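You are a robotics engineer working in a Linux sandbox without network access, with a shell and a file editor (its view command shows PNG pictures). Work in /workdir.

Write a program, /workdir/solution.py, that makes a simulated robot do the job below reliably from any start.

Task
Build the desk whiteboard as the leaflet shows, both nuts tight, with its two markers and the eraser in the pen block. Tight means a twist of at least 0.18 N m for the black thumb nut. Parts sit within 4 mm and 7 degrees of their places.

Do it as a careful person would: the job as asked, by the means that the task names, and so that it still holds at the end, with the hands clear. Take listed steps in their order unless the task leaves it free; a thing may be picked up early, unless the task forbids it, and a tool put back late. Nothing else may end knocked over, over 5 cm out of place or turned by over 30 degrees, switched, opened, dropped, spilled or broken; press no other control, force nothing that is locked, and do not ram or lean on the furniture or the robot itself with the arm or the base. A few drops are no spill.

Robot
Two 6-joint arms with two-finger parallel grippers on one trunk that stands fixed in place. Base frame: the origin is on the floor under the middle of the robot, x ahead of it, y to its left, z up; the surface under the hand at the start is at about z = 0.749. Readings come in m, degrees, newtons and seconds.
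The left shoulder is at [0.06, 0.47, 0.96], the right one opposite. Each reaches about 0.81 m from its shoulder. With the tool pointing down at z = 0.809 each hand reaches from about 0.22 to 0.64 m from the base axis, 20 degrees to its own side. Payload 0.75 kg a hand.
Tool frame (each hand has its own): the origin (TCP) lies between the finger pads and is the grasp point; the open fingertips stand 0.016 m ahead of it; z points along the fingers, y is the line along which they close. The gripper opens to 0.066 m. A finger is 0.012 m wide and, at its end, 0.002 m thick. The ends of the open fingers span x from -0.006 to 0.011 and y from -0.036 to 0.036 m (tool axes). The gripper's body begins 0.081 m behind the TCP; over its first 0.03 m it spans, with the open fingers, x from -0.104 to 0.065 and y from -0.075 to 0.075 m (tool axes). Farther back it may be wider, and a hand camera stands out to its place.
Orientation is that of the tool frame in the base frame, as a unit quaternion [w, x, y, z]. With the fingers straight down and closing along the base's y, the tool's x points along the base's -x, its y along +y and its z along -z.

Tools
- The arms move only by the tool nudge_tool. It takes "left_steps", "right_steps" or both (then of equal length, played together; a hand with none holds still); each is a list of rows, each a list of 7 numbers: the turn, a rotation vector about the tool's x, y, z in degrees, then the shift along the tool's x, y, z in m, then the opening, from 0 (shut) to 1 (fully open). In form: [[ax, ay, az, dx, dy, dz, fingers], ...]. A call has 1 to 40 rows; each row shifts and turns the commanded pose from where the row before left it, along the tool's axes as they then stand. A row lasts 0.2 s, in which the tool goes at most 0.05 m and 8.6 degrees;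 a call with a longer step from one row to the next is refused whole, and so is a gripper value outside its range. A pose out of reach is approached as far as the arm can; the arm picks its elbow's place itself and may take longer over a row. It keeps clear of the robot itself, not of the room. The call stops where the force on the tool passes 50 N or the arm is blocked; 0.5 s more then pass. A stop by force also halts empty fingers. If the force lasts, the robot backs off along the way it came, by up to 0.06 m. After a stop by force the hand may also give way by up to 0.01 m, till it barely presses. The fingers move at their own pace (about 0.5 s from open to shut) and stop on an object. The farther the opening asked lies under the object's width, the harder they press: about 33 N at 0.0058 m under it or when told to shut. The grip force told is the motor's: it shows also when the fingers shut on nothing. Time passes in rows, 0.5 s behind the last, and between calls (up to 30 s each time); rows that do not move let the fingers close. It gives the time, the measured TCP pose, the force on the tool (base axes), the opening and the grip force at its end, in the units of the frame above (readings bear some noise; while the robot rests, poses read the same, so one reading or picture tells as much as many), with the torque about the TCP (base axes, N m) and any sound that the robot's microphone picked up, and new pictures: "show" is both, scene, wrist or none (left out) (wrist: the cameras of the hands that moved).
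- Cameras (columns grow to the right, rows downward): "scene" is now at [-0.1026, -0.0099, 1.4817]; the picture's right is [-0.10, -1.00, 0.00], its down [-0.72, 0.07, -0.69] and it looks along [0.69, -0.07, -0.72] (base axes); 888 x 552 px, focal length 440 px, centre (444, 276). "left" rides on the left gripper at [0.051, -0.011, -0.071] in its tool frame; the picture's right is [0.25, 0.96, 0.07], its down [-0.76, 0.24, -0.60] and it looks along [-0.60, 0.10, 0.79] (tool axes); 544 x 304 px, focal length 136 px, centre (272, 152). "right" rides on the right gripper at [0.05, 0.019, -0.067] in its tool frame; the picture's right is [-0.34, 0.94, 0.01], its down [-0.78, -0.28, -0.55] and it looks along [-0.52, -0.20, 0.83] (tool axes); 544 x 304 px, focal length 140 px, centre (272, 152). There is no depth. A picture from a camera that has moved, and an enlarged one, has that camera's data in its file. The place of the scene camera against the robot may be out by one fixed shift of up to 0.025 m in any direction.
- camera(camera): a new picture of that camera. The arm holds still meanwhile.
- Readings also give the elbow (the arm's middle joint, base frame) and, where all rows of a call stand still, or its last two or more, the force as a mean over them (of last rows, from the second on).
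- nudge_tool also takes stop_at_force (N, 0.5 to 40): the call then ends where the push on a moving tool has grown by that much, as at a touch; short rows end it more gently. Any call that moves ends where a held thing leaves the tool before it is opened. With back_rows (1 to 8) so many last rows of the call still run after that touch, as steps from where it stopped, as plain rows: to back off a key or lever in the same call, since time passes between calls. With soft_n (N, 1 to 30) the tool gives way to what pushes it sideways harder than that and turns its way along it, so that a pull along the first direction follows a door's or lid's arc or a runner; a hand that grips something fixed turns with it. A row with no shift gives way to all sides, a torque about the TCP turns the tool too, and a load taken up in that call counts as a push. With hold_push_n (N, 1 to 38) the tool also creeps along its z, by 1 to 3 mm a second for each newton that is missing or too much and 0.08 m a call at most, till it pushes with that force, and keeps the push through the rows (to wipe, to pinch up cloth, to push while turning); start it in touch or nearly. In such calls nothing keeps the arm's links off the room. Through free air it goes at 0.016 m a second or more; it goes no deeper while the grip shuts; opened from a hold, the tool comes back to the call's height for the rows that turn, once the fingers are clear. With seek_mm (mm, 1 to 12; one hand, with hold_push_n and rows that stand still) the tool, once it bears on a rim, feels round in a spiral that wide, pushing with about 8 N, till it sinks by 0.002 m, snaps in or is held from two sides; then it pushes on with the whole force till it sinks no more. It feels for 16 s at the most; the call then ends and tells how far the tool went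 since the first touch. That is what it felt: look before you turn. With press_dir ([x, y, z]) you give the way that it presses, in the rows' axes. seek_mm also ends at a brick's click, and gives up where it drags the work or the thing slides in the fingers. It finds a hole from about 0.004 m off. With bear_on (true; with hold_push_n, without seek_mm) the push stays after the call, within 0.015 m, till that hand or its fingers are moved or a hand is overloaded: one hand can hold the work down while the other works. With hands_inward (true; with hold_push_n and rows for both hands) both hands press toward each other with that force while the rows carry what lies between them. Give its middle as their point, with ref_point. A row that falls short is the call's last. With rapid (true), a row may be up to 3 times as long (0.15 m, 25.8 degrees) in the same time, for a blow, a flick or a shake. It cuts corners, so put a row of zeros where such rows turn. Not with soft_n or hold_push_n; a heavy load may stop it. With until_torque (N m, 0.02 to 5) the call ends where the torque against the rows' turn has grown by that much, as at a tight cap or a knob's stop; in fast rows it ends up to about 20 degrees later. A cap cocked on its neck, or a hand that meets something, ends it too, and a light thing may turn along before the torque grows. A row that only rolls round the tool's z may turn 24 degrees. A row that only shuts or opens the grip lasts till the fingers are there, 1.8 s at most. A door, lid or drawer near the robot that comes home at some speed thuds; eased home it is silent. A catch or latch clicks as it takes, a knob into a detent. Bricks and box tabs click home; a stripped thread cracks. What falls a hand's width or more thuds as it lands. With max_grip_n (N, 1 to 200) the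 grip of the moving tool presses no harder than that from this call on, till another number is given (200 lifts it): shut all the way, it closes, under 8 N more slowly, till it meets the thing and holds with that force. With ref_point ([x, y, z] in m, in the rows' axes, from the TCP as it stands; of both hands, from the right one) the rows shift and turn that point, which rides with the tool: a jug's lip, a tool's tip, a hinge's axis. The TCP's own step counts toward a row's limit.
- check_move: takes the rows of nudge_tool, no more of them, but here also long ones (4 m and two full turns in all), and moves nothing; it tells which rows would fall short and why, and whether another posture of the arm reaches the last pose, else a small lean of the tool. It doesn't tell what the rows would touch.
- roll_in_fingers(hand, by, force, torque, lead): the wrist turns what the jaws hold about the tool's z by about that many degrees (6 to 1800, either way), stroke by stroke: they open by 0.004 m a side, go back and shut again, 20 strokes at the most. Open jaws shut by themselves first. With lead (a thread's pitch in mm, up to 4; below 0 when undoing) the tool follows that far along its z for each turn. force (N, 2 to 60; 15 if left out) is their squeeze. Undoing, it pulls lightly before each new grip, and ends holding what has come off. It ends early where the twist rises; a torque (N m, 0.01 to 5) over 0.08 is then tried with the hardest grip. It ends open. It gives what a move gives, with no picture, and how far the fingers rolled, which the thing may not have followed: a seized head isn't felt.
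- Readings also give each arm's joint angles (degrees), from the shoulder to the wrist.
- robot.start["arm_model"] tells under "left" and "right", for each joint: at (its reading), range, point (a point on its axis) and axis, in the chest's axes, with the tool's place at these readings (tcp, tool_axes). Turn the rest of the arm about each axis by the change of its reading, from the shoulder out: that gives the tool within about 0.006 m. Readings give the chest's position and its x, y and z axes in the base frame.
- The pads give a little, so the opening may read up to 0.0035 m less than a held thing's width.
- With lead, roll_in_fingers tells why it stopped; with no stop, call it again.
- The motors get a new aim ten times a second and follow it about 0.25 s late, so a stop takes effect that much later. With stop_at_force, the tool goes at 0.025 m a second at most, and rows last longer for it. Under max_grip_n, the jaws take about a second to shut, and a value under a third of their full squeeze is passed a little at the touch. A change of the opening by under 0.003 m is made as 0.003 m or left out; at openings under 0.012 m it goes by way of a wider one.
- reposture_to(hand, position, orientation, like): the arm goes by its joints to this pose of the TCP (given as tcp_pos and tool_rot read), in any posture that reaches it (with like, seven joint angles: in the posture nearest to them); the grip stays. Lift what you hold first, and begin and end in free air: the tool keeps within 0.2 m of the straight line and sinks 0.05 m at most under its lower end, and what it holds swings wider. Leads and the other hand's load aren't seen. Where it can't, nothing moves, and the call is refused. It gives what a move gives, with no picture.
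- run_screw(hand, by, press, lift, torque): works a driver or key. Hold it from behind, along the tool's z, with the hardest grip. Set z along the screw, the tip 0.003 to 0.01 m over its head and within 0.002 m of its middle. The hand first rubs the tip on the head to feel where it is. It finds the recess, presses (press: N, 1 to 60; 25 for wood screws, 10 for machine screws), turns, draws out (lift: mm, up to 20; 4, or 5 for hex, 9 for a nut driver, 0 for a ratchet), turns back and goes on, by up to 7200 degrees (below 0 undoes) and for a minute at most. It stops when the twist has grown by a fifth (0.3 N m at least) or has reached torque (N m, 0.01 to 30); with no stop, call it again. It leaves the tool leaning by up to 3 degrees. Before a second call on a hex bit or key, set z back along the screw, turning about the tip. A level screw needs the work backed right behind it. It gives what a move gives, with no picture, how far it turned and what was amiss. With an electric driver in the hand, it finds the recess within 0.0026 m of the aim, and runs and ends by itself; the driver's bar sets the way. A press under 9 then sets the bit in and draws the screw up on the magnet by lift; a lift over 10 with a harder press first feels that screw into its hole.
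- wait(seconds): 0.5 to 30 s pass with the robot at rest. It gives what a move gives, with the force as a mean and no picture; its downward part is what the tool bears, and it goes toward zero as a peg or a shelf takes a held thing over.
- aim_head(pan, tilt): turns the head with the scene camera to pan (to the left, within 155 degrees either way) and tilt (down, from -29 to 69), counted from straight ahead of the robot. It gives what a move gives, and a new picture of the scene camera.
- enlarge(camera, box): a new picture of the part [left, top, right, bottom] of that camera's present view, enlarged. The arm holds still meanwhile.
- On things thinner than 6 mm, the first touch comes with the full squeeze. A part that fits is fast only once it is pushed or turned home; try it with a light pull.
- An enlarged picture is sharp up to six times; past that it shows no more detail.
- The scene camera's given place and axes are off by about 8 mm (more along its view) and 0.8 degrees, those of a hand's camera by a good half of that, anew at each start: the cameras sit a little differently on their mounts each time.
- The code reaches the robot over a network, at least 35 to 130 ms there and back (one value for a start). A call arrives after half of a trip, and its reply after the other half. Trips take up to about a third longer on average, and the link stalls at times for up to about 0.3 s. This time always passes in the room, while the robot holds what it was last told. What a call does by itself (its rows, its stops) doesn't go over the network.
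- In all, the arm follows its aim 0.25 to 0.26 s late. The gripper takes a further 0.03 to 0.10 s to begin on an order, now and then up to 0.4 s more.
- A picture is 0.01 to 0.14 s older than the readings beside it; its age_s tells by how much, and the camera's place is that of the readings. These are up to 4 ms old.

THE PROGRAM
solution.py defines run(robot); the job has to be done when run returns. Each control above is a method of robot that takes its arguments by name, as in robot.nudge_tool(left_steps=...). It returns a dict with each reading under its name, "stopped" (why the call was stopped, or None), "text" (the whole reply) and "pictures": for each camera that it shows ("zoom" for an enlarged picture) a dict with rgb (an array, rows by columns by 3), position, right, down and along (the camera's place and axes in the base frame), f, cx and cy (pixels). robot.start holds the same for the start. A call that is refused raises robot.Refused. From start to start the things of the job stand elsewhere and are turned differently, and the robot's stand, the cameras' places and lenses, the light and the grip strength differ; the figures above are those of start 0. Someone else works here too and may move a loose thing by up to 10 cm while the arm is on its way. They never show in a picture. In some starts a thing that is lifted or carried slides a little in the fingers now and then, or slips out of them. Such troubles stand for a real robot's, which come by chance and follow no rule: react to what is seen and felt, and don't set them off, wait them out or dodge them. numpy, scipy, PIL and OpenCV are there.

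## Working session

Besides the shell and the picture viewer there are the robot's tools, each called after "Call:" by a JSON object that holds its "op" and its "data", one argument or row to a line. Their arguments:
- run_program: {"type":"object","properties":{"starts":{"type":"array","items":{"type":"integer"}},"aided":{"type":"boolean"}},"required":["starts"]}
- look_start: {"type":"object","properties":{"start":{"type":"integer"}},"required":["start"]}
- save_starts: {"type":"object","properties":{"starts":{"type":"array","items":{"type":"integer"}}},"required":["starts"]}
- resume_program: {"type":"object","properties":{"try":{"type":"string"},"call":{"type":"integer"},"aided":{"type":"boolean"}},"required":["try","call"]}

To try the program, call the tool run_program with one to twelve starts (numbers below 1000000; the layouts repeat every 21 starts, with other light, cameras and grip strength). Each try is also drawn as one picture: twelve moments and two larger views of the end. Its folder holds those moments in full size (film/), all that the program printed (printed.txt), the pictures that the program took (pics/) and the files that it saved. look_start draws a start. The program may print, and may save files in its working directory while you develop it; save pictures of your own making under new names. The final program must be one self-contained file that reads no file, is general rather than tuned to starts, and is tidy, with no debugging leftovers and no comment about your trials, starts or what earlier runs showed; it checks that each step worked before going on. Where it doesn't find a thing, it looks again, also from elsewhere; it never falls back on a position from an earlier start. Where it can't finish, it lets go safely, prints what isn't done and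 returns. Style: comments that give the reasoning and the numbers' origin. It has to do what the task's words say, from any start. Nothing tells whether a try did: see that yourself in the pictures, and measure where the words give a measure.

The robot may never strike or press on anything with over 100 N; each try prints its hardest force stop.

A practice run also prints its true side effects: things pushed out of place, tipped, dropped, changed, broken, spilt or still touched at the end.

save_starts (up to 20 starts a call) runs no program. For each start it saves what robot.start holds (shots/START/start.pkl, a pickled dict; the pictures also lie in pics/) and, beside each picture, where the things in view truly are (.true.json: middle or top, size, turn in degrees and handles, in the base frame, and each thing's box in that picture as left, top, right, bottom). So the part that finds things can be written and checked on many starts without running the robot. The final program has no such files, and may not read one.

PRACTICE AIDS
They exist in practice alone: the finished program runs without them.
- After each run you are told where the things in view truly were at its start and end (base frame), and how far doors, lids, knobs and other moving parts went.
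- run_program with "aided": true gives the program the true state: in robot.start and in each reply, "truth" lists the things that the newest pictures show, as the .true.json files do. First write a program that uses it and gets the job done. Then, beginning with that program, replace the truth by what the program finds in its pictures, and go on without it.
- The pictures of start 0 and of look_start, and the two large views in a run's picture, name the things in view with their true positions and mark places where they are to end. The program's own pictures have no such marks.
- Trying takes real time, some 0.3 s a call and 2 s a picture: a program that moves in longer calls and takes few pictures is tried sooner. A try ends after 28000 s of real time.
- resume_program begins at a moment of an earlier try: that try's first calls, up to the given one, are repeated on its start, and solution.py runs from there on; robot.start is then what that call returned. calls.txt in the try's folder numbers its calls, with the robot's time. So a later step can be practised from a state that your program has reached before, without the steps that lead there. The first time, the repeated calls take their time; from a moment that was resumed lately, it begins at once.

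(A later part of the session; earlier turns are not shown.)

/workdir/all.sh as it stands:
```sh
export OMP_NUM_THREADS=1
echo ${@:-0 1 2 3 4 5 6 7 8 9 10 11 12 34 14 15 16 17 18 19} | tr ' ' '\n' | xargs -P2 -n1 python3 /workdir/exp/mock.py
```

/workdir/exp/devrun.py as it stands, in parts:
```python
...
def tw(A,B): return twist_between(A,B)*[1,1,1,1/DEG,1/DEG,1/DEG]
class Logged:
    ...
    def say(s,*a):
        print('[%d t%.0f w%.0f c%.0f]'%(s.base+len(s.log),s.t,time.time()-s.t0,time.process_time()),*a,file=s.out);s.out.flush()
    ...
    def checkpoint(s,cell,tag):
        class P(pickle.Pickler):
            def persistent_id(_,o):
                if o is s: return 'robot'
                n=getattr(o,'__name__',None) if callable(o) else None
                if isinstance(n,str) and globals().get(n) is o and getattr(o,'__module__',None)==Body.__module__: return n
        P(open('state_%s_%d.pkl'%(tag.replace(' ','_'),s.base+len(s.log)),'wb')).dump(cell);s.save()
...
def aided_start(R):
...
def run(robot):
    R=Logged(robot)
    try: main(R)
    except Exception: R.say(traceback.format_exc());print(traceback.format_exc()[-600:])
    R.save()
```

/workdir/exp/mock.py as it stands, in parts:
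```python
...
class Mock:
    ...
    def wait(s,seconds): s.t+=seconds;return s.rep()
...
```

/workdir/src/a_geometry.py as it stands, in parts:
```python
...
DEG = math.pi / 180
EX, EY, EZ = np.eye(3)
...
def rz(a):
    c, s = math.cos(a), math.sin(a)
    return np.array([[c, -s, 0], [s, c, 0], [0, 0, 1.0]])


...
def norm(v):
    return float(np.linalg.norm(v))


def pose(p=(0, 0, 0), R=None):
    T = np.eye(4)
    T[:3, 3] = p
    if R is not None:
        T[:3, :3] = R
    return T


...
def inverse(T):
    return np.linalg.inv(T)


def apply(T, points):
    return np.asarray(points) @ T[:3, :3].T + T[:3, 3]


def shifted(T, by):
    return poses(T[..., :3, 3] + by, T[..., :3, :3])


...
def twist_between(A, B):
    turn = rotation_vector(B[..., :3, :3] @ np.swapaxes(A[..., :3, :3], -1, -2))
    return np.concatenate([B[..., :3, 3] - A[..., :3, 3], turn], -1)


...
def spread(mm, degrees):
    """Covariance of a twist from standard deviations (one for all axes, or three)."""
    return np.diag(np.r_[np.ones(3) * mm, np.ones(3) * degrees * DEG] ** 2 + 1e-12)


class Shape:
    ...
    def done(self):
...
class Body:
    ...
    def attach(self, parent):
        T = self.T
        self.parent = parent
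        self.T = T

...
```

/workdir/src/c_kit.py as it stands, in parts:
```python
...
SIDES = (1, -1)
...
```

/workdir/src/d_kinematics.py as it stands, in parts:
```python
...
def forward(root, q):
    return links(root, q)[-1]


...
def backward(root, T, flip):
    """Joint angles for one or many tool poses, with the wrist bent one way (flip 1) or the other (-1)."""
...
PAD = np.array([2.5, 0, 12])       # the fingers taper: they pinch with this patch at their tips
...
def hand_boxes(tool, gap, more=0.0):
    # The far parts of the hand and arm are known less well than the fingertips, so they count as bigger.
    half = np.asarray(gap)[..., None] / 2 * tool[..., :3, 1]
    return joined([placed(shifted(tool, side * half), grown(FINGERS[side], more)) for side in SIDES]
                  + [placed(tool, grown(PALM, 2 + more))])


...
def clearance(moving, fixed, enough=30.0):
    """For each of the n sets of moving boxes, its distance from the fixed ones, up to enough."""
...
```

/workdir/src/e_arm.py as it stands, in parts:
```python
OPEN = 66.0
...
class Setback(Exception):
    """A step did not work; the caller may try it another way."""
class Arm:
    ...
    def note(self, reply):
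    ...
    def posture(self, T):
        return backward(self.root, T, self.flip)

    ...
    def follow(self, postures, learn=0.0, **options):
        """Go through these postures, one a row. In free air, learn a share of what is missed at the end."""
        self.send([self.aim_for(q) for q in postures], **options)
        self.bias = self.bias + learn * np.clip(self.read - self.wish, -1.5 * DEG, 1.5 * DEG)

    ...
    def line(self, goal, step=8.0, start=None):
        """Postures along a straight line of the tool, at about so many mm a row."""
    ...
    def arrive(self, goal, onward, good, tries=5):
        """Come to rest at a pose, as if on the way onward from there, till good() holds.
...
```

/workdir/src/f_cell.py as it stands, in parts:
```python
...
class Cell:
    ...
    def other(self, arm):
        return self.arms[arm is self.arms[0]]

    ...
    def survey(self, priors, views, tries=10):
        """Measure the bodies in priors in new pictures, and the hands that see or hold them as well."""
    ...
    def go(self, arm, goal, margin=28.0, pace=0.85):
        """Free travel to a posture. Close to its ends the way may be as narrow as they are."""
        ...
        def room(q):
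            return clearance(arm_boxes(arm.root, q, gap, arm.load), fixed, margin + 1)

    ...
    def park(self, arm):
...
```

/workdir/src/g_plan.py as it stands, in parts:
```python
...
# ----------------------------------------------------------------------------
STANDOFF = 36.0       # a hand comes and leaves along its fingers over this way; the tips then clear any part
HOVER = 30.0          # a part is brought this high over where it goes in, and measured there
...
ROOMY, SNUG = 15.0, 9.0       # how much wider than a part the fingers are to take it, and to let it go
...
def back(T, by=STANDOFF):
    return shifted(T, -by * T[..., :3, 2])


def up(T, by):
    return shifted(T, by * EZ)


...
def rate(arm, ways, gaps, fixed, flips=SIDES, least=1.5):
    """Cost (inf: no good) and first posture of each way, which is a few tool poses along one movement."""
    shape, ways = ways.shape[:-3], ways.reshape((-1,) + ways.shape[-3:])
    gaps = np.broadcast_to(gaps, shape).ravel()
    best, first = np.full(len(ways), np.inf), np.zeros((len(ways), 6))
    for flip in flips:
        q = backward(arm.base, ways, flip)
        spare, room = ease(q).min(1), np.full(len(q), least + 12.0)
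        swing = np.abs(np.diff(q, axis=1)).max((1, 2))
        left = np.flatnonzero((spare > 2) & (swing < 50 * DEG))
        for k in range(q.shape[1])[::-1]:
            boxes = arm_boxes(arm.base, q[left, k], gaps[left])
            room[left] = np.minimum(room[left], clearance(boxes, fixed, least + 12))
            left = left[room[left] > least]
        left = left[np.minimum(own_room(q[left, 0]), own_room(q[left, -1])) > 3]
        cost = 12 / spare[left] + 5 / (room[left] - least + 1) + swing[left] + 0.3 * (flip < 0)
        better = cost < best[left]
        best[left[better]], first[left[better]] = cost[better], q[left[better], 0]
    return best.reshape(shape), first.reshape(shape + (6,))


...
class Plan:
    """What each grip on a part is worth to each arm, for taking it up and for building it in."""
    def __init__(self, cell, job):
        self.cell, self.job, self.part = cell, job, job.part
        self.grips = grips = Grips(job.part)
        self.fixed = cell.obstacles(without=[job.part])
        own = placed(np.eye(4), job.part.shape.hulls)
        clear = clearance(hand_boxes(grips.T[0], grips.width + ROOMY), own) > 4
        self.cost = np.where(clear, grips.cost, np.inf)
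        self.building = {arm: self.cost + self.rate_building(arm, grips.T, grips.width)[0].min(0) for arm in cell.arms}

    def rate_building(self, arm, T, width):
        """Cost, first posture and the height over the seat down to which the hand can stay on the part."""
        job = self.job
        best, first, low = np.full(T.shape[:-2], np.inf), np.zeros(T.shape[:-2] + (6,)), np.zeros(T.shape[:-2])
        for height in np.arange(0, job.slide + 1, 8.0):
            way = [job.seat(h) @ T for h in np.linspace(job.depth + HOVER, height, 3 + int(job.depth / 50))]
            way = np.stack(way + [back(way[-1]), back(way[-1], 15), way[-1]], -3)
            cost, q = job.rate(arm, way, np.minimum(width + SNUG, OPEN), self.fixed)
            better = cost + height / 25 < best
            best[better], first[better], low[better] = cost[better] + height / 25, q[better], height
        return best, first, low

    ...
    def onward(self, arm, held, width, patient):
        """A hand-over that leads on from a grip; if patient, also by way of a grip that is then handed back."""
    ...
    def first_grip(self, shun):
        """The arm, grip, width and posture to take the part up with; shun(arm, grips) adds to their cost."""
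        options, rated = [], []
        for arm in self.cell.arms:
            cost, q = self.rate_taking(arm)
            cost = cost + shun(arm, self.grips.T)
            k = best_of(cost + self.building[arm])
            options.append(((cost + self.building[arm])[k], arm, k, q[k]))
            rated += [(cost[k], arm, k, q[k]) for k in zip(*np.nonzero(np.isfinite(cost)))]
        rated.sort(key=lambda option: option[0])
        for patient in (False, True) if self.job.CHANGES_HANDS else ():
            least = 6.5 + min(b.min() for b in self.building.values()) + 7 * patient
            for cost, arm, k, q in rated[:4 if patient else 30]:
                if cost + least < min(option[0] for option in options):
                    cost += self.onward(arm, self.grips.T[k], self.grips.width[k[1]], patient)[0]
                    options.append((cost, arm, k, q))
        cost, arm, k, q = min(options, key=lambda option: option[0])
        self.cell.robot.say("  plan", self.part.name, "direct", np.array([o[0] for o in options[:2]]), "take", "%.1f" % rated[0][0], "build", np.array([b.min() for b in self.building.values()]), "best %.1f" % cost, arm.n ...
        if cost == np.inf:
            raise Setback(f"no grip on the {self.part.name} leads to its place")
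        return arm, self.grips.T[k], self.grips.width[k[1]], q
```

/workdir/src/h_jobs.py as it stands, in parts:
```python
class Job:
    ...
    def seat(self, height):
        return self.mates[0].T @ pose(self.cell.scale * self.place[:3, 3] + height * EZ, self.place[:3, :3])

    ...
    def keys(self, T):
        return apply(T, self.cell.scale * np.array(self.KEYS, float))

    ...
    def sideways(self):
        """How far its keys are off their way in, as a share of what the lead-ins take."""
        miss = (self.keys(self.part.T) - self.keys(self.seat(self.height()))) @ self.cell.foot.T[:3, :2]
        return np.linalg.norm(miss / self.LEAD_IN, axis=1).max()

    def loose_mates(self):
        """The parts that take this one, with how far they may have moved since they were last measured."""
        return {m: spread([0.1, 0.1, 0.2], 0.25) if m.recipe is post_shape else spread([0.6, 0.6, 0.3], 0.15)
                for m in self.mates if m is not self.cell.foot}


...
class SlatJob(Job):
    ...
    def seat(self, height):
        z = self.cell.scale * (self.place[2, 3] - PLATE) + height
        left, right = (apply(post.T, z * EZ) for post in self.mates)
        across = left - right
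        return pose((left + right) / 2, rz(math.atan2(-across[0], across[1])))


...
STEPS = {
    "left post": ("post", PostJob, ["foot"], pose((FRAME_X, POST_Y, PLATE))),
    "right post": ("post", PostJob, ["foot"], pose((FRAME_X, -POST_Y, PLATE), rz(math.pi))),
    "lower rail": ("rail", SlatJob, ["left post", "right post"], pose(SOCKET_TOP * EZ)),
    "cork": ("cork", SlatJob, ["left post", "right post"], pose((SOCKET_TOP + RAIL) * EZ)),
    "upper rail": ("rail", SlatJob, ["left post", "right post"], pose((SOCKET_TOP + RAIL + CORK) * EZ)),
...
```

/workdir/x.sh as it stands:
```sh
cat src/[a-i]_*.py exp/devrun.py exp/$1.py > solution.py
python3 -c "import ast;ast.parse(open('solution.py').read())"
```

```bash
cd /workdir && export OMP_NUM_THREADS=1 && sed -i 's/"%.1f" % rated\[0\]\[0\]/"%.1f" % (rated + [[np.inf]])[0][0]/' src/g_plan.py && sed -i 's/;print(traceback.format_exc()\[-600:\])//' exp/devrun.py && cat > src/i_work.py <<'EOF'


# ----------------------------------------------------------------------------
# The handwork.
# ----------------------------------------------------------------------------
def corners(body):
    return apply(body.T, body.shape.corners)


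def around(points, by):
    return np.vstack([np.reshape(points, (-1, 3)) + by * side * axis for axis in np.eye(3) for side in SIDES])


def doubt_about(body, T, cov):
    """A covariance that is given in the frame T, as one of the body's twist."""
    R = T[:3, :3]
    A = np.block([[R, np.cross(R.T, body.T[:3, 3] - T[:3, 3]).T], [0 * R, R]])
    return A @ cov @ A.T


def grip_doubt(arm, mm, degrees):
    """Between the fingertips a part can slide and swing, but hardly shift across them."""
    return doubt_about(arm.load, arm.hand.T @ pose(PAD), spread([mm, 0.6, mm], [0.5 * degrees, degrees, 0.3 * degrees]))


class Builder:
    def __init__(self, cell):
        self.cell, self.done = cell, {"foot": cell.foot}

    def log(self, arm, tag, job=None):  #DEV
        self.cell.robot.say("   ", tag, "err", tw(forward(arm.root, arm.planned), arm.hand.T), "F", np.round(arm.force), "M", arm.torque, "gap %.1f" % arm.gap, *(("h %.1f" % job.height(), "keys", ((job.keys(job.part.T) - job.keys(job.seat(job.height()))) @ self.cell.foot.T[:3, :3]).ravel()) if job else ()))  #DEV

    def holder(self, part):
        return next((arm for arm in self.cell.arms if arm.load is part), None)

    def close_on(self, arm, T, width):
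        """Bring the open fingers from their stand-off round a part, and shut them."""
        def good():
            miss = twist_between(T, arm.hand.T)
            return norm(miss[:3] @ T[:3, :3] / (2.2, 1.5, 2.2)) < 1 and norm(miss[3:]) < 1.2 * DEG

        arm.follow(arm.line(back(T, 20)), 0.9)
        self.log(arm, "near")  #DEV
        arm.follow(arm.line(back(T, 7), 6), 0.7)
        self.log(arm, "nearer")  #DEV
        arm.follow(arm.line(T, 4), 0.5)
        self.log(arm, "at")  #DEV
        if not good():
            arm.arrive(T, 6 * T[:3, 2], good, 3)
        globals().get("WIDTH", {})[arm.name] = width  #DEV
        arm.grip(0)
        self.log(arm, "shut on %.1f" % width)  #DEV
        if not -3.5 < arm.gap - width < 2.5:
            raise Setback(f"the {arm.name} fingers shut to {arm.gap:.1f} mm on a part of {width:.1f} mm")

    def withdraw(self, arm):
        arm.follow(arm.line(back(forward(arm.root, arm.planned))), 0.5)

    def take(self, job, plan):
        cell, part = self.cell, job.part
        arm, grip, width, q = plan.first_grip(lambda arm, T: 0)
        cell.park(cell.other(arm))
        arm.opening = min(width + ROOMY, OPEN)
        globals().get("WIDTH", {})[arm.name] = 0  #DEV
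        cell.go(arm, q)
        self.log(arm, "pre")  #DEV
        cell.robot.tag = "take"  #DEV
        before = part.T  #DEV
        cell.survey({part: spread([2, 2, 0.5], [0.5, 0.5, 2])},
                    [(arm.camera, corners(part), 3), (cell.eye, corners(part), 5)])
        cell.robot.say("    moved", tw(before, part.T))  #DEV
        T = part.T @ grip
        self.close_on(arm, T, width)
        part.attach(arm.hand)
        arm.load = part
        arm.follow(arm.line(up(T, job.lift), 6), 0.5)
        self.log(arm, "lifted")  #DEV
        self.check_grip(arm)

    def check_grip(self, arm):
        cell, part = self.cell, arm.load
        cell.robot.tag = "held"  #DEV
        before = part.local  #DEV
        cell.survey({part: grip_doubt(arm, 2, 4)}, [(arm.camera, corners(part), 3), (cell.eye, corners(part), 5)], 20)
        cell.robot.say("    slid", tw(pose(PAD), part.local @ inverse(before) @ pose(PAD)))  #DEV

    def hand_over(self, plan, giver):
        cell, part, taker = self.cell, giver.load, self.cell.other(giver)
        cost, grip, width, postures = plan.onward(giver, inverse(part.local), giver.gap, True)
        if cost == np.inf:
            raise Setback(f"the {part.name} can't change hands")
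        cell.robot.say("  hand over %.1f" % cost, grip[:3, 3], "z", grip[:3, 2], "y", grip[:3, 1], np.rint(np.array(postures) / DEG).tolist())  #DEV
        cell.go(giver, postures[0])
        taker.opening = min(width + ROOMY, OPEN)
        globals().get("WIDTH", {})[taker.name] = 0  #DEV
        self.check_grip(giver)
        cell.go(taker, backward(taker.base, back(part.T @ grip), np.sign(postures[1][4])))
        self.log(taker, "pre")  #DEV
        cell.robot.tag = "over"  #DEV
        cell.survey({part: grip_doubt(giver, 1, 1)},
                    [(taker.camera, corners(part), 3), (giver.camera, corners(part), 3), (cell.eye, corners(part), 5)])
        self.close_on(taker, part.T @ grip, width)
        giver.note(cell.robot.wait(seconds=0.5))
        part.attach(taker.hand)
        taker.load, giver.load = part, None
        giver.grip(giver.gap + ROOMY)
        self.withdraw(giver)
        cell.park(giver)
        self.check_grip(taker)

    def aim_at_seat(self, job, arm, mm, degrees):
        cell, part = self.cell, job.part
        spots = np.stack([job.keys(part.T), job.keys(job.seat(job.depth))], 1)
        spots = [spots] if np.ptp(spots, axis=0).max() < 100 else spots
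        views = [(arm.camera, None)] + [(camera, around(s, 22), 6) for s in spots for camera in (arm.camera, cell.eye)]
        before, mates = part.local, [m.T for m in job.mates]  #DEV
        cell.survey({part: grip_doubt(arm, mm, degrees), **job.loose_mates()}, views)
        cell.robot.say("    slid", tw(pose(PAD), part.local @ inverse(before) @ pose(PAD)), "mates", *[tw(T, m.T) for T, m in zip(mates, job.mates)])  #DEV

    def lower(self, job, arm, low):
        """Bring the part from over its place down to low over its seat."""
        def tool(height):
            return job.seat(height) @ inverse(job.part.local)

        self.cell.robot.tag = "hover"  #DEV
        self.aim_at_seat(job, arm, 1.5, 2.5)
        self.log(arm, "hover", job)  #DEV
        arm.follow(arm.line(tool(job.depth + 18)) + arm.line(tool(job.depth + 10), 5, tool(job.depth + 18)), 0.9)
        self.log(arm, "near", job)  #DEV
        self.cell.robot.tag = "near"  #DEV
        self.aim_at_seat(job, arm, 0.6, 0.6)
        arm.arrive(tool(job.depth + 3), -7 * EZ, lambda: job.sideways() < 1)
        self.log(arm, "entry", job)  #DEV
        height = job.depth - 9
        while True:
            arm.follow(arm.line(tool(height), 5))
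            self.log(arm, "to %.0f" % height, job)  #DEV
            for radius in (2, 3, 4):
                if job.height() < height + 4:
                    break
                self.wiggle(arm, tool(height), radius)
                self.log(arm, "wiggle", job)  #DEV
            if job.height() < height + 4:
                arm.learn(0.5)
            elif height > low + 12:
                self.cell.robot.tag = "stuck"  #DEV
                self.aim_at_seat(job, arm, 2, 2.5)  #DEV
                self.log(arm, "stuck", job)  #DEV
                raise Setback(f"the {job.part.name} does not go in")
            if height <= low:
                break
            height = max(low, height - 30)
        if low == 0:
            arm.follow(arm.line(tool(-job.PRESS), 4))
            self.log(arm, "pressed", job)  #DEV

    def wiggle(self, arm, T, radius):
        """Circle about a pose. A part that hangs on an edge of its lead-in then passes over its hole."""
        swell = np.minimum(1, 3 * np.sin(np.linspace(0, math.pi, 18)[1:]))
        arm.follow([arm.posture(shifted(T, radius * s * rz(0.8 * k) @ EX)) for k, s in enumerate(swell)])

    def insert(self, job, arm, q, low):
        cell, part = self.cell, job.part
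        cell.park(cell.other(arm))
        cell.go(arm, q)
        self.lower(job, arm, low)
        self.let_go(arm)
        cell.park(arm)
        part.T = job.seat(0)
        cell.robot.tag = "seated"  #DEV
        cell.survey({part: spread([0.3, 0.3, 3], [0.7, 0.7, 0.3]), **job.loose_mates()}, [(cell.eye, np.vstack([corners(b) for b in [part, *job.loose_mates()]]), 6)])
        cell.robot.say("  seated", tw(job.seat(0), part.T))  #DEV

    def let_go(self, arm):
        part = arm.load
        part.attach(self.cell.foot)
        arm.load = None
        # Ease off first, or the hand would spring on as the fingers open.
        arm.follow(arm.line(arm.hand.T))
        arm.grip(arm.gap + SNUG)
        self.log(arm, "open")  #DEV
        self.withdraw(arm)

    def bring(self, job):
        cell, part = self.cell, job.part
        plan = Plan(cell, job)
        if not self.holder(part):
            self.take(job, plan)
        for _ in range(4):
            arm = self.holder(part)
            cost, q, low = plan.rate_building(arm, plan.grips.turns @ inverse(part.local), arm.gap)
            k = np.argmin(cost)
            cell.robot.say("  build", arm.name, "%.1f" % cost[k], "low", low[k], np.rint(q[k] / DEG))  #DEV
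            if cost[k] < plan.building[cell.other(arm)].min() + 9 or cost[k] < np.inf and not job.CHANGES_HANDS:
                part.local = part.local @ inverse(plan.grips.turns[k])
                return self.insert(job, arm, q[k], low[k])
            self.hand_over(plan, arm)

    def step(self, name):
        kind, Kind, mates, place = STEPS[name]
        part = min((p for p in self.cell.parts if p.name == kind and not p.built), key=lambda p: p.T[0, 3])
        self.bring(Kind(self.cell, part, [self.done[m] for m in mates], place))
        part.built, self.done[name] = True, part
EOF
python3 - <<'EOF'
s=open('src/e_arm.py').read()
s=s.replace('''        self.bias = self.bias + learn * np.clip(''','''        self.learn(learn)

    def learn(self, share):
        self.bias = self.bias + share * np.clip(''')
open('src/e_arm.py','w').write(s)
EOF
cat > exp/e10.py <<'EOF'
def main(R):
    c=aided_start(R);b=Builder(c)
    for name in STEPS:
        if 'nut' in name: continue
        R.say('=====',name);b.step(name);R.checkpoint(b,name)
EOF
sh x.sh e10; sh all.sh 16 8; for n in 16 8; do grep -A12 Traceback /tmp/mock$n/out.txt | tail -8;  tail -1 /tmp/mock$n/out.txt; done | cut -c1-200
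```

```text
    R.say('=====',name);b.step(name);R.checkpoint(b,name)
                        ~~~~~~^^^^^^
  File "/workdir/solution.py", line 1724, in step
    self.bring(Kind(self.cell, part, [self.done[m] for m in mates], place))
    ~~~~~~~~~~^^^^^^^^^^^^^^^^^^^^^^^^^^^^^^^^^^^^^^^^^^^^^^^^^^^^^^^^^^^^^
  File "/workdir/solution.py", line 1710, in bring
    self.take(job, plan)
    ~~~~~~~~~^^^^^^^^^^^

    R.say('=====',name);b.step(name);R.checkpoint(b,name)
                        ~~~~~~^^^^^^
  File "/workdir/solution.py", line 1724, in step
    self.bring(Kind(self.cell, part, [self.done[m] for m in mates], place))
    ~~~~~~~~~~^^^^^^^^^^^^^^^^^^^^^^^^^^^^^^^^^^^^^^^^^^^^^^^^^^^^^^^^^^^^^
  File "/workdir/solution.py", line 1710, in bring
    self.take(job, plan)
    ~~~~~~~~~^^^^^^^^^^^
```

```bash
cd /workdir && python3 - <<'EOF'
s=open('exp/devrun.py').read()
s=s.replace("except Exception: R.say(traceback.format_exc())","except Exception as e: R.say('CRASH',repr(e),' < '.join('%s:%d'%(f.name,f.lineno) for f in traceback.extract_tb(e.__traceback__)[::-1]))")
open('exp/devrun.py','w').write(s)
EOF
for n in 16 8; do grep -B4 Traceback /tmp/mock$n/out.txt; tail -8 /tmp/mock$n/out.txt; done | cut -c1-200
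```

```text
[71 t75 w11 c11]   fit sight (0.7500000000000001, 520) [0. 0. 0. 0. 0. 0.]
[72 t79 w11 c11] foot vs truth [ 3.48  0.39 -1.97  0.    0.    0.  ] 0.9515315538488556 zero [-0. -0. -0.  0.  0. -0.] sd [0.77 0.67 0.76 0.15 0.15 0.14]
[72 t79 w11 c11] ===== left post
[72 t79 w11 c11]   plan post direct [2.12  inf] take 1.1 build [0.75  inf] best 2.1 left [  0.     0.69 145.45] z [-0.   -0.26 -0.97] y [ 1.  0. -0.]
[72 t79 w12 c12] Traceback (most recent call last):
    ~~~~~~~~~^^^^^^^^^^^
  File "/workdir/solution.py", line 1587, in take
    cell.go(arm, q)
    ~~~~~~~^^^^^^^^
  File "/workdir/solution.py", line 1173, in go
    raise Setback(f"the {arm.name} arm has no free way")
Setback: the left arm has no free way

[101 t119 w12 c12]   fit survey seated (0.7499999999999999, 515) post 0.75 213
[101 t119 w12 c12]   seated [0. 0. 0. 0. 0. 0.]
[101 t119 w12 c12] ===== right post
[101 t119 w13 c13]   plan post direct [inf inf] take 0.8 build [ inf 0.72] best 8.6 left [ -2.5   -0.   150.87] z [ 0.  0. -1.] y [ 0. -1.  0.]
[101 t119 w13 c13] Traceback (most recent call last):
    ~~~~~~~~~^^^^^^^^^^^
  File "/workdir/solution.py", line 1587, in take
    cell.go(arm, q)
    ~~~~~~~^^^^^^^^
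  File "/workdir/solution.py", line 1173, in go
    raise Setback(f"the {arm.name} arm has no free way")
Setback: the left arm has no free way
```

```bash
cd /workdir && python3 - <<'EOF'
s=open('src/g_plan.py').read()
s=s.replace("STANDOFF = 36.0 ","STANDOFF = 42.0 ")
s=s.replace('''        clear = clearance(hand_boxes(grips.T[0], grips.width + ROOMY), own) > 4
        self.cost = np.where(clear, grips.cost, np.inf)''','''        at, off = (clearance(hand_boxes(T, grips.width + ROOMY), own) for T in (grips.T[0], back(grips.T[0])))
        self.cost = np.where((at > 5) & (off > 13), grips.cost, np.inf)''')
s=s.replace('''            room[left] = np.minimum(room[left], clearance(boxes, fixed, least + 12))''','''            extra = 0 if k else 8        # free travel ends at the first pose, some millimetres off
            room[left] = np.minimum(room[left], clearance(boxes, fixed, least + 12 + extra) - extra)''')
open('src/g_plan.py','w').write(s)
EOF
sh x.sh e10; sh all.sh 16 8; for n in 16 8; do tail -3 /tmp/mock$n/out.txt; done | cut -c1-200
```

```text
[520 t678 w36 c36]     open err [-0.  0. -0.  0.  0.  0.] F [0 0 0] M [0 0 0] gap 21.7
[523 t685 w36 c36]   fit survey seated (0.7500000000000002, 968) red marker 0.75 59 block 0.75 264
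[523 t685 w36 c36]   seated [-0.  0.  0.  0.  0.  0.]
[197 t239 w17 c17]     pressed err [ 0.  0.  0.  0. -0.  0.] F [0 0 0] M [0 0 0] gap 13.9 h -8.0 keys [ 0.  0.  0.  0.  0. -0.]
[199 t241 w17 c17]     open err [-0. -0. -0. -0.  0. -0.] F [0 0 0] M [0 0 0] gap 22.9
[200 t243 w17 c18] CRASH Setback('the right arm has no free way') go:1173 < park:1184 < insert:1691 < bring:1719 < step:1725 < main:1803 < run:1796
```

```bash
cd /workdir && python3 - <<'EOF'
s=open('src/g_plan.py').read()
s=s.replace("way = np.stack(way + [back(way[-1]), back(way[-1], 15), way[-1]], -3)","way = np.stack(way[:-1] + [back(T) for T in way[1:]] + [back(way[-1], 15), way[-1]], -3)")
open('src/g_plan.py','w').write(s)
s=open('src/i_work.py').read()
s=s.replace('''        self.let_go(arm)
        cell.park(arm)''','''        self.let_go(arm)
        if job.depth - low > 50:
            arm.follow(arm.line(up(forward(arm.root, arm.planned), 0.75 * (job.depth - low)), 20))
        cell.park(arm)''')
open('src/i_work.py','w').write(s)
EOF
sh x.sh e10; sh all.sh 16 8; for n in 16 8; do tail -1 /tmp/mock$n/out.txt; grep -E "build [lr]" /tmp/mock$n/out.txt | cut -d' ' -f7-11 | tr '\n' ';'; done | cut -c1-600
```

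```text
[528 t688 w36 c36]   seated [-0.  0.  0.  0.  0.  0.]
build left 0.9 low 0.0;build left 1.2 low 0.0;build left inf low 0.0;build right 4.7 low 72.0;build right inf low 0.0;build left 2.7 low 40.0;build left 4.2 low 56.0;build right inf low 0.0;build left 1.5 low 0.0;build left 1.1 low 0.0;build left 1.5 low 0.0;build left inf low 0.0;build right inf low 0.0;build left 3.2 low 0.0;build right 3.2 low 0.0;build left 0.8 low 0.0;build left 1.0 low 0.0;[521 t658 w37 c37]   seated [0. 0. 0. 0. 0. 0.]
build left 1.2 low 0.0;build left inf low 0.0;build right 0.7 low 0.0;build left inf low 0.0;build right 1.4 low 0.0;build right 1.3 low 0.0;build left inf low 0.0;build right 1.4 low 0.0;build right 1.0 low 0.0;build right 0.8 low 0.0;build right 1.0 low 0.0;build right inf low 0.0;build left 2.3 low 0.0;build right 1.4 low 0.0;build left 1.0 low 0.0;build right 1.1 low 0.0;
```

Call:
{"op": "run_program", "data": {
  "starts": [16,8,5],
  "aided": true
}}

```text
start 16: the program ran to its end; ended at 263 s after 186 calls; force stops 0; side effects: mb rail0 is still touched; picture: runs/015_start16/film.png
truly, at the start (base frame, m): grooved post middle [0.462, 0.439, 0.862], turned -82.0 degrees; grooved post middle [0.416, 0.427, 0.862], turned -174.0 degrees; cross rail middle [0.39, 0.36, 0.775], turned -171.0 degrees; cork strip middle [0.462, -0.158, 0.775], turned -174.0 degrees; cross rail middle [0.408, 0.321, 0.775], turned -174.0 degrees; white panel middle [0.469, -0.219, 0.808], turned 7.0 degrees; top bar middle [0.403, 0.281, 0.774], turned -179.0 degrees; yellow sign middle [0.365, -0.107, 0.776], turned -66.0 degrees; pen block middle [0.289, 0.112, 0.772], turned 120.0 degrees; slim blue marker middle [0.34, 0.419, 0.815], turned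 137.0 degrees; slim red marker middle [0.279, 0.412, 0.815], turned -75.0 degrees; green eraser middle [0.451, -0.124, 0.774], turned -158.0 degrees; black thumb nut middle [0.366, -0.256, 0.766], turned -86.0 degrees; framing board middle [0.434, 0.096, 0.768], turned -84.0 degrees; memo board foot middle [0.49, 0.102, 0.778], turned -84.0 degrees; whiteboard leaflet middle [0.697, 0.264, 0.883], turned -85.0 degrees
truly, at the end (base frame, m): grooved post middle [0.536, -0.008, 0.877], turned -84.0 degrees; grooved post middle [0.51, 0.219, 0.877], turned 96.0 degrees; cross rail middle [0.517, 0.102, 0.962], turned -81.0 degrees; cork strip middle [0.462, -0.158, 0.775], turned -174.0 degrees; cross rail middle [0.408, 0.321, 0.775], turned -174.0 degrees; white panel middle [0.469, -0.219, 0.808], turned 7.0 degrees; top bar middle [0.403, 0.281, 0.774], turned -179.0 degrees; yellow sign middle [0.365, -0.107, 0.776], turned -66.0 degrees; pen block middle [0.289, 0.112, 0.772], turned 120.0 degrees; slim blue marker middle [0.34, 0.419, 0.815], turned 137.0 degrees; slim red marker middle [0.279, 0.412, 0.815], turned -75.0 degrees; green eraser middle [0.451, -0.124, 0.774], turned -158.0 degrees; black thumb nut middle [0.366, -0.256, 0.766], turned -86.0 degrees; memo board foot middle [0.49, 0.102, 0.778], turned -84.0 degrees; framing board middle [0.434, 0.096, 0.768], turned -84.0 degrees; whiteboard leaflet middle [0.697, 0.264, 0.883], turned -85.0 degrees

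start 8: the program ran to its end; ended at 100 s after 72 calls; force stops 0; side effects: none; picture: runs/015_start8/film.png
truly, at the start (base frame, m): grooved post middle [0.511, 0.18, 0.866], turned 174.0 degrees; grooved post middle [0.432, 0.188, 0.866], turned 174.0 degrees; cross rail middle [0.406, 0.13, 0.774], turned 163.0 degrees; cork strip middle [0.351, -0.426, 0.774], turned 174.0 degrees; cross rail middle [0.408, 0.083, 0.774], turned -9.0 degrees; white panel middle [0.344, -0.491, 0.809], turned 174.0 degrees; top bar middle [0.409, 0.022, 0.773], turned 179.0 degrees; yellow sign middle [0.33, -0.097, 0.775], turned -86.0 degrees; pen block middle [0.281, -0.123, 0.771], turned 84.0 degrees; slim blue marker middle [0.352, 0.196, 0.817], turned -72.0 degrees; slim red marker middle [0.288, 0.202, 0.817], turned 151.0 degrees; green eraser middle [0.292, -0.374, 0.773], turned -43.0 degrees; black thumb nut middle [0.514, -0.28, 0.764], turned 138.0 degrees; black thumb nut middle [0.318, -0.222, 0.764], turned -16.0 degrees; memo board foot middle [0.437, -0.164, 0.778], turned -96.0 degrees; framing board middle [0.377, -0.158, 0.766], turned -96.0 degrees
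truly, at the end (base frame, m): grooved post middle [0.511, 0.18, 0.866], turned 174.0 degrees; grooved post middle [0.432, 0.188, 0.866], turned 174.0 degrees; cross rail middle [0.406, 0.13, 0.774], turned 163.0 degrees; cork strip middle [0.351, -0.426, 0.774], turned 174.0 degrees; cross rail middle [0.408, 0.083, 0.774], turned -9.0 degrees; white panel middle [0.344, -0.491, 0.809], turned 174.0 degrees; top bar middle [0.409, 0.022, 0.773], turned 179.0 degrees; yellow sign middle [0.33, -0.097, 0.775], turned -86.0 degrees; pen block middle [0.281, -0.123, 0.771], turned 84.0 degrees; slim blue marker middle [0.352, 0.196, 0.817], turned -72.0 degrees; slim red marker middle [0.288, 0.202, 0.817], turned 151.0 degrees; green eraser middle [0.292, -0.374, 0.773], turned -43.0 degrees; black thumb nut middle [0.514, -0.28, 0.764], turned 138.0 degrees; black thumb nut middle [0.318, -0.222, 0.764], turned -16.0 degrees
truly, parts that move: plus key slides from 0 (shut) to 2 (open) mm: -0 at the start, -0 to -0 on the way, -0 at the end; equals key slides from 0 (shut) to 2 (open) mm: -0 at the start, -0 to -0 on the way, -0 at the end

start 5: the program ran to its end; ended at 451 s after 281 calls; force stops 0; side effects: none; picture: runs/015_start5/film.png
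truly, at the start (base frame, m): grooved post middle [0.592, 0.334, 0.859], turned 176.0 degrees; grooved post middle [0.513, 0.339, 0.859], turned 174.0 degrees; cross rail middle [0.488, 0.292, 0.768], turned 180.0 degrees; cork strip middle [0.461, -0.273, 0.768], turned -164.0 degrees; cross rail middle [0.486, 0.232, 0.768], turned 1.0 degrees; white panel middle [0.451, -0.337, 0.803], turned 176.0 degrees; top bar middle [0.497, 0.182, 0.767], turned -169.0 degrees; yellow sign middle [0.52, -0.297, 0.769], turned 175.0 degrees; pen block middle [0.316, 0.042, 0.765], turned -95.0 degrees; slim blue marker middle [0.369, 0.348, 0.81], turned 80.0 degrees; slim red marker middle [0.434, 0.344, 0.81], turned -84.0 degrees; green eraser middle [0.4, -0.131, 0.767], turned -31.0 degrees; black thumb nut middle [0.48, -0.228, 0.758], turned 9.0 degrees; black thumb nut middle [0.43, 0.092, 0.758], turned 130.0 degrees; framing board middle [0.471, -0.006, 0.76], turned -94.0 degrees; memo board foot middle [0.531, -0.009, 0.772], turned -94.0 degrees
truly, at the end (base frame, m): grooved post middle [0.557, -0.133, 0.875], turned -94.0 degrees; grooved post middle [0.576, 0.111, 0.875], turned 86.0 degrees; cross rail middle [0.499, 0.236, 0.768], turned 179.0 degrees; cork strip middle [0.565, -0.008, 0.856], turned 85.0 degrees; cross rail middle [0.481, -0.636, 0.855], turned 142.0 degrees; white panel middle [0.451, -0.337, 0.803], turned 176.0 degrees; top bar middle [0.497, 0.182, 0.767], turned -169.0 degrees; yellow sign middle [0.52, -0.297, 0.769], turned 175.0 degrees; pen block middle [0.316, 0.042, 0.765], turned -95.0 degrees; slim blue marker middle [0.369, 0.348, 0.81], turned 80.0 degrees; slim red marker middle [0.433, 0.344, 0.81], turned -84.0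 degrees; green eraser middle [0.4, -0.131, 0.767], turned -31.0 degrees; black thumb nut middle [0.48, -0.228, 0.758], turned 9.0 degrees; black thumb nut middle [0.43, 0.092, 0.758], turned 130.0 degrees; memo board foot middle [0.531, -0.009, 0.772], turned -94.0 degrees; framing board middle [0.471, -0.005, 0.76], turned -94.0 degrees
```

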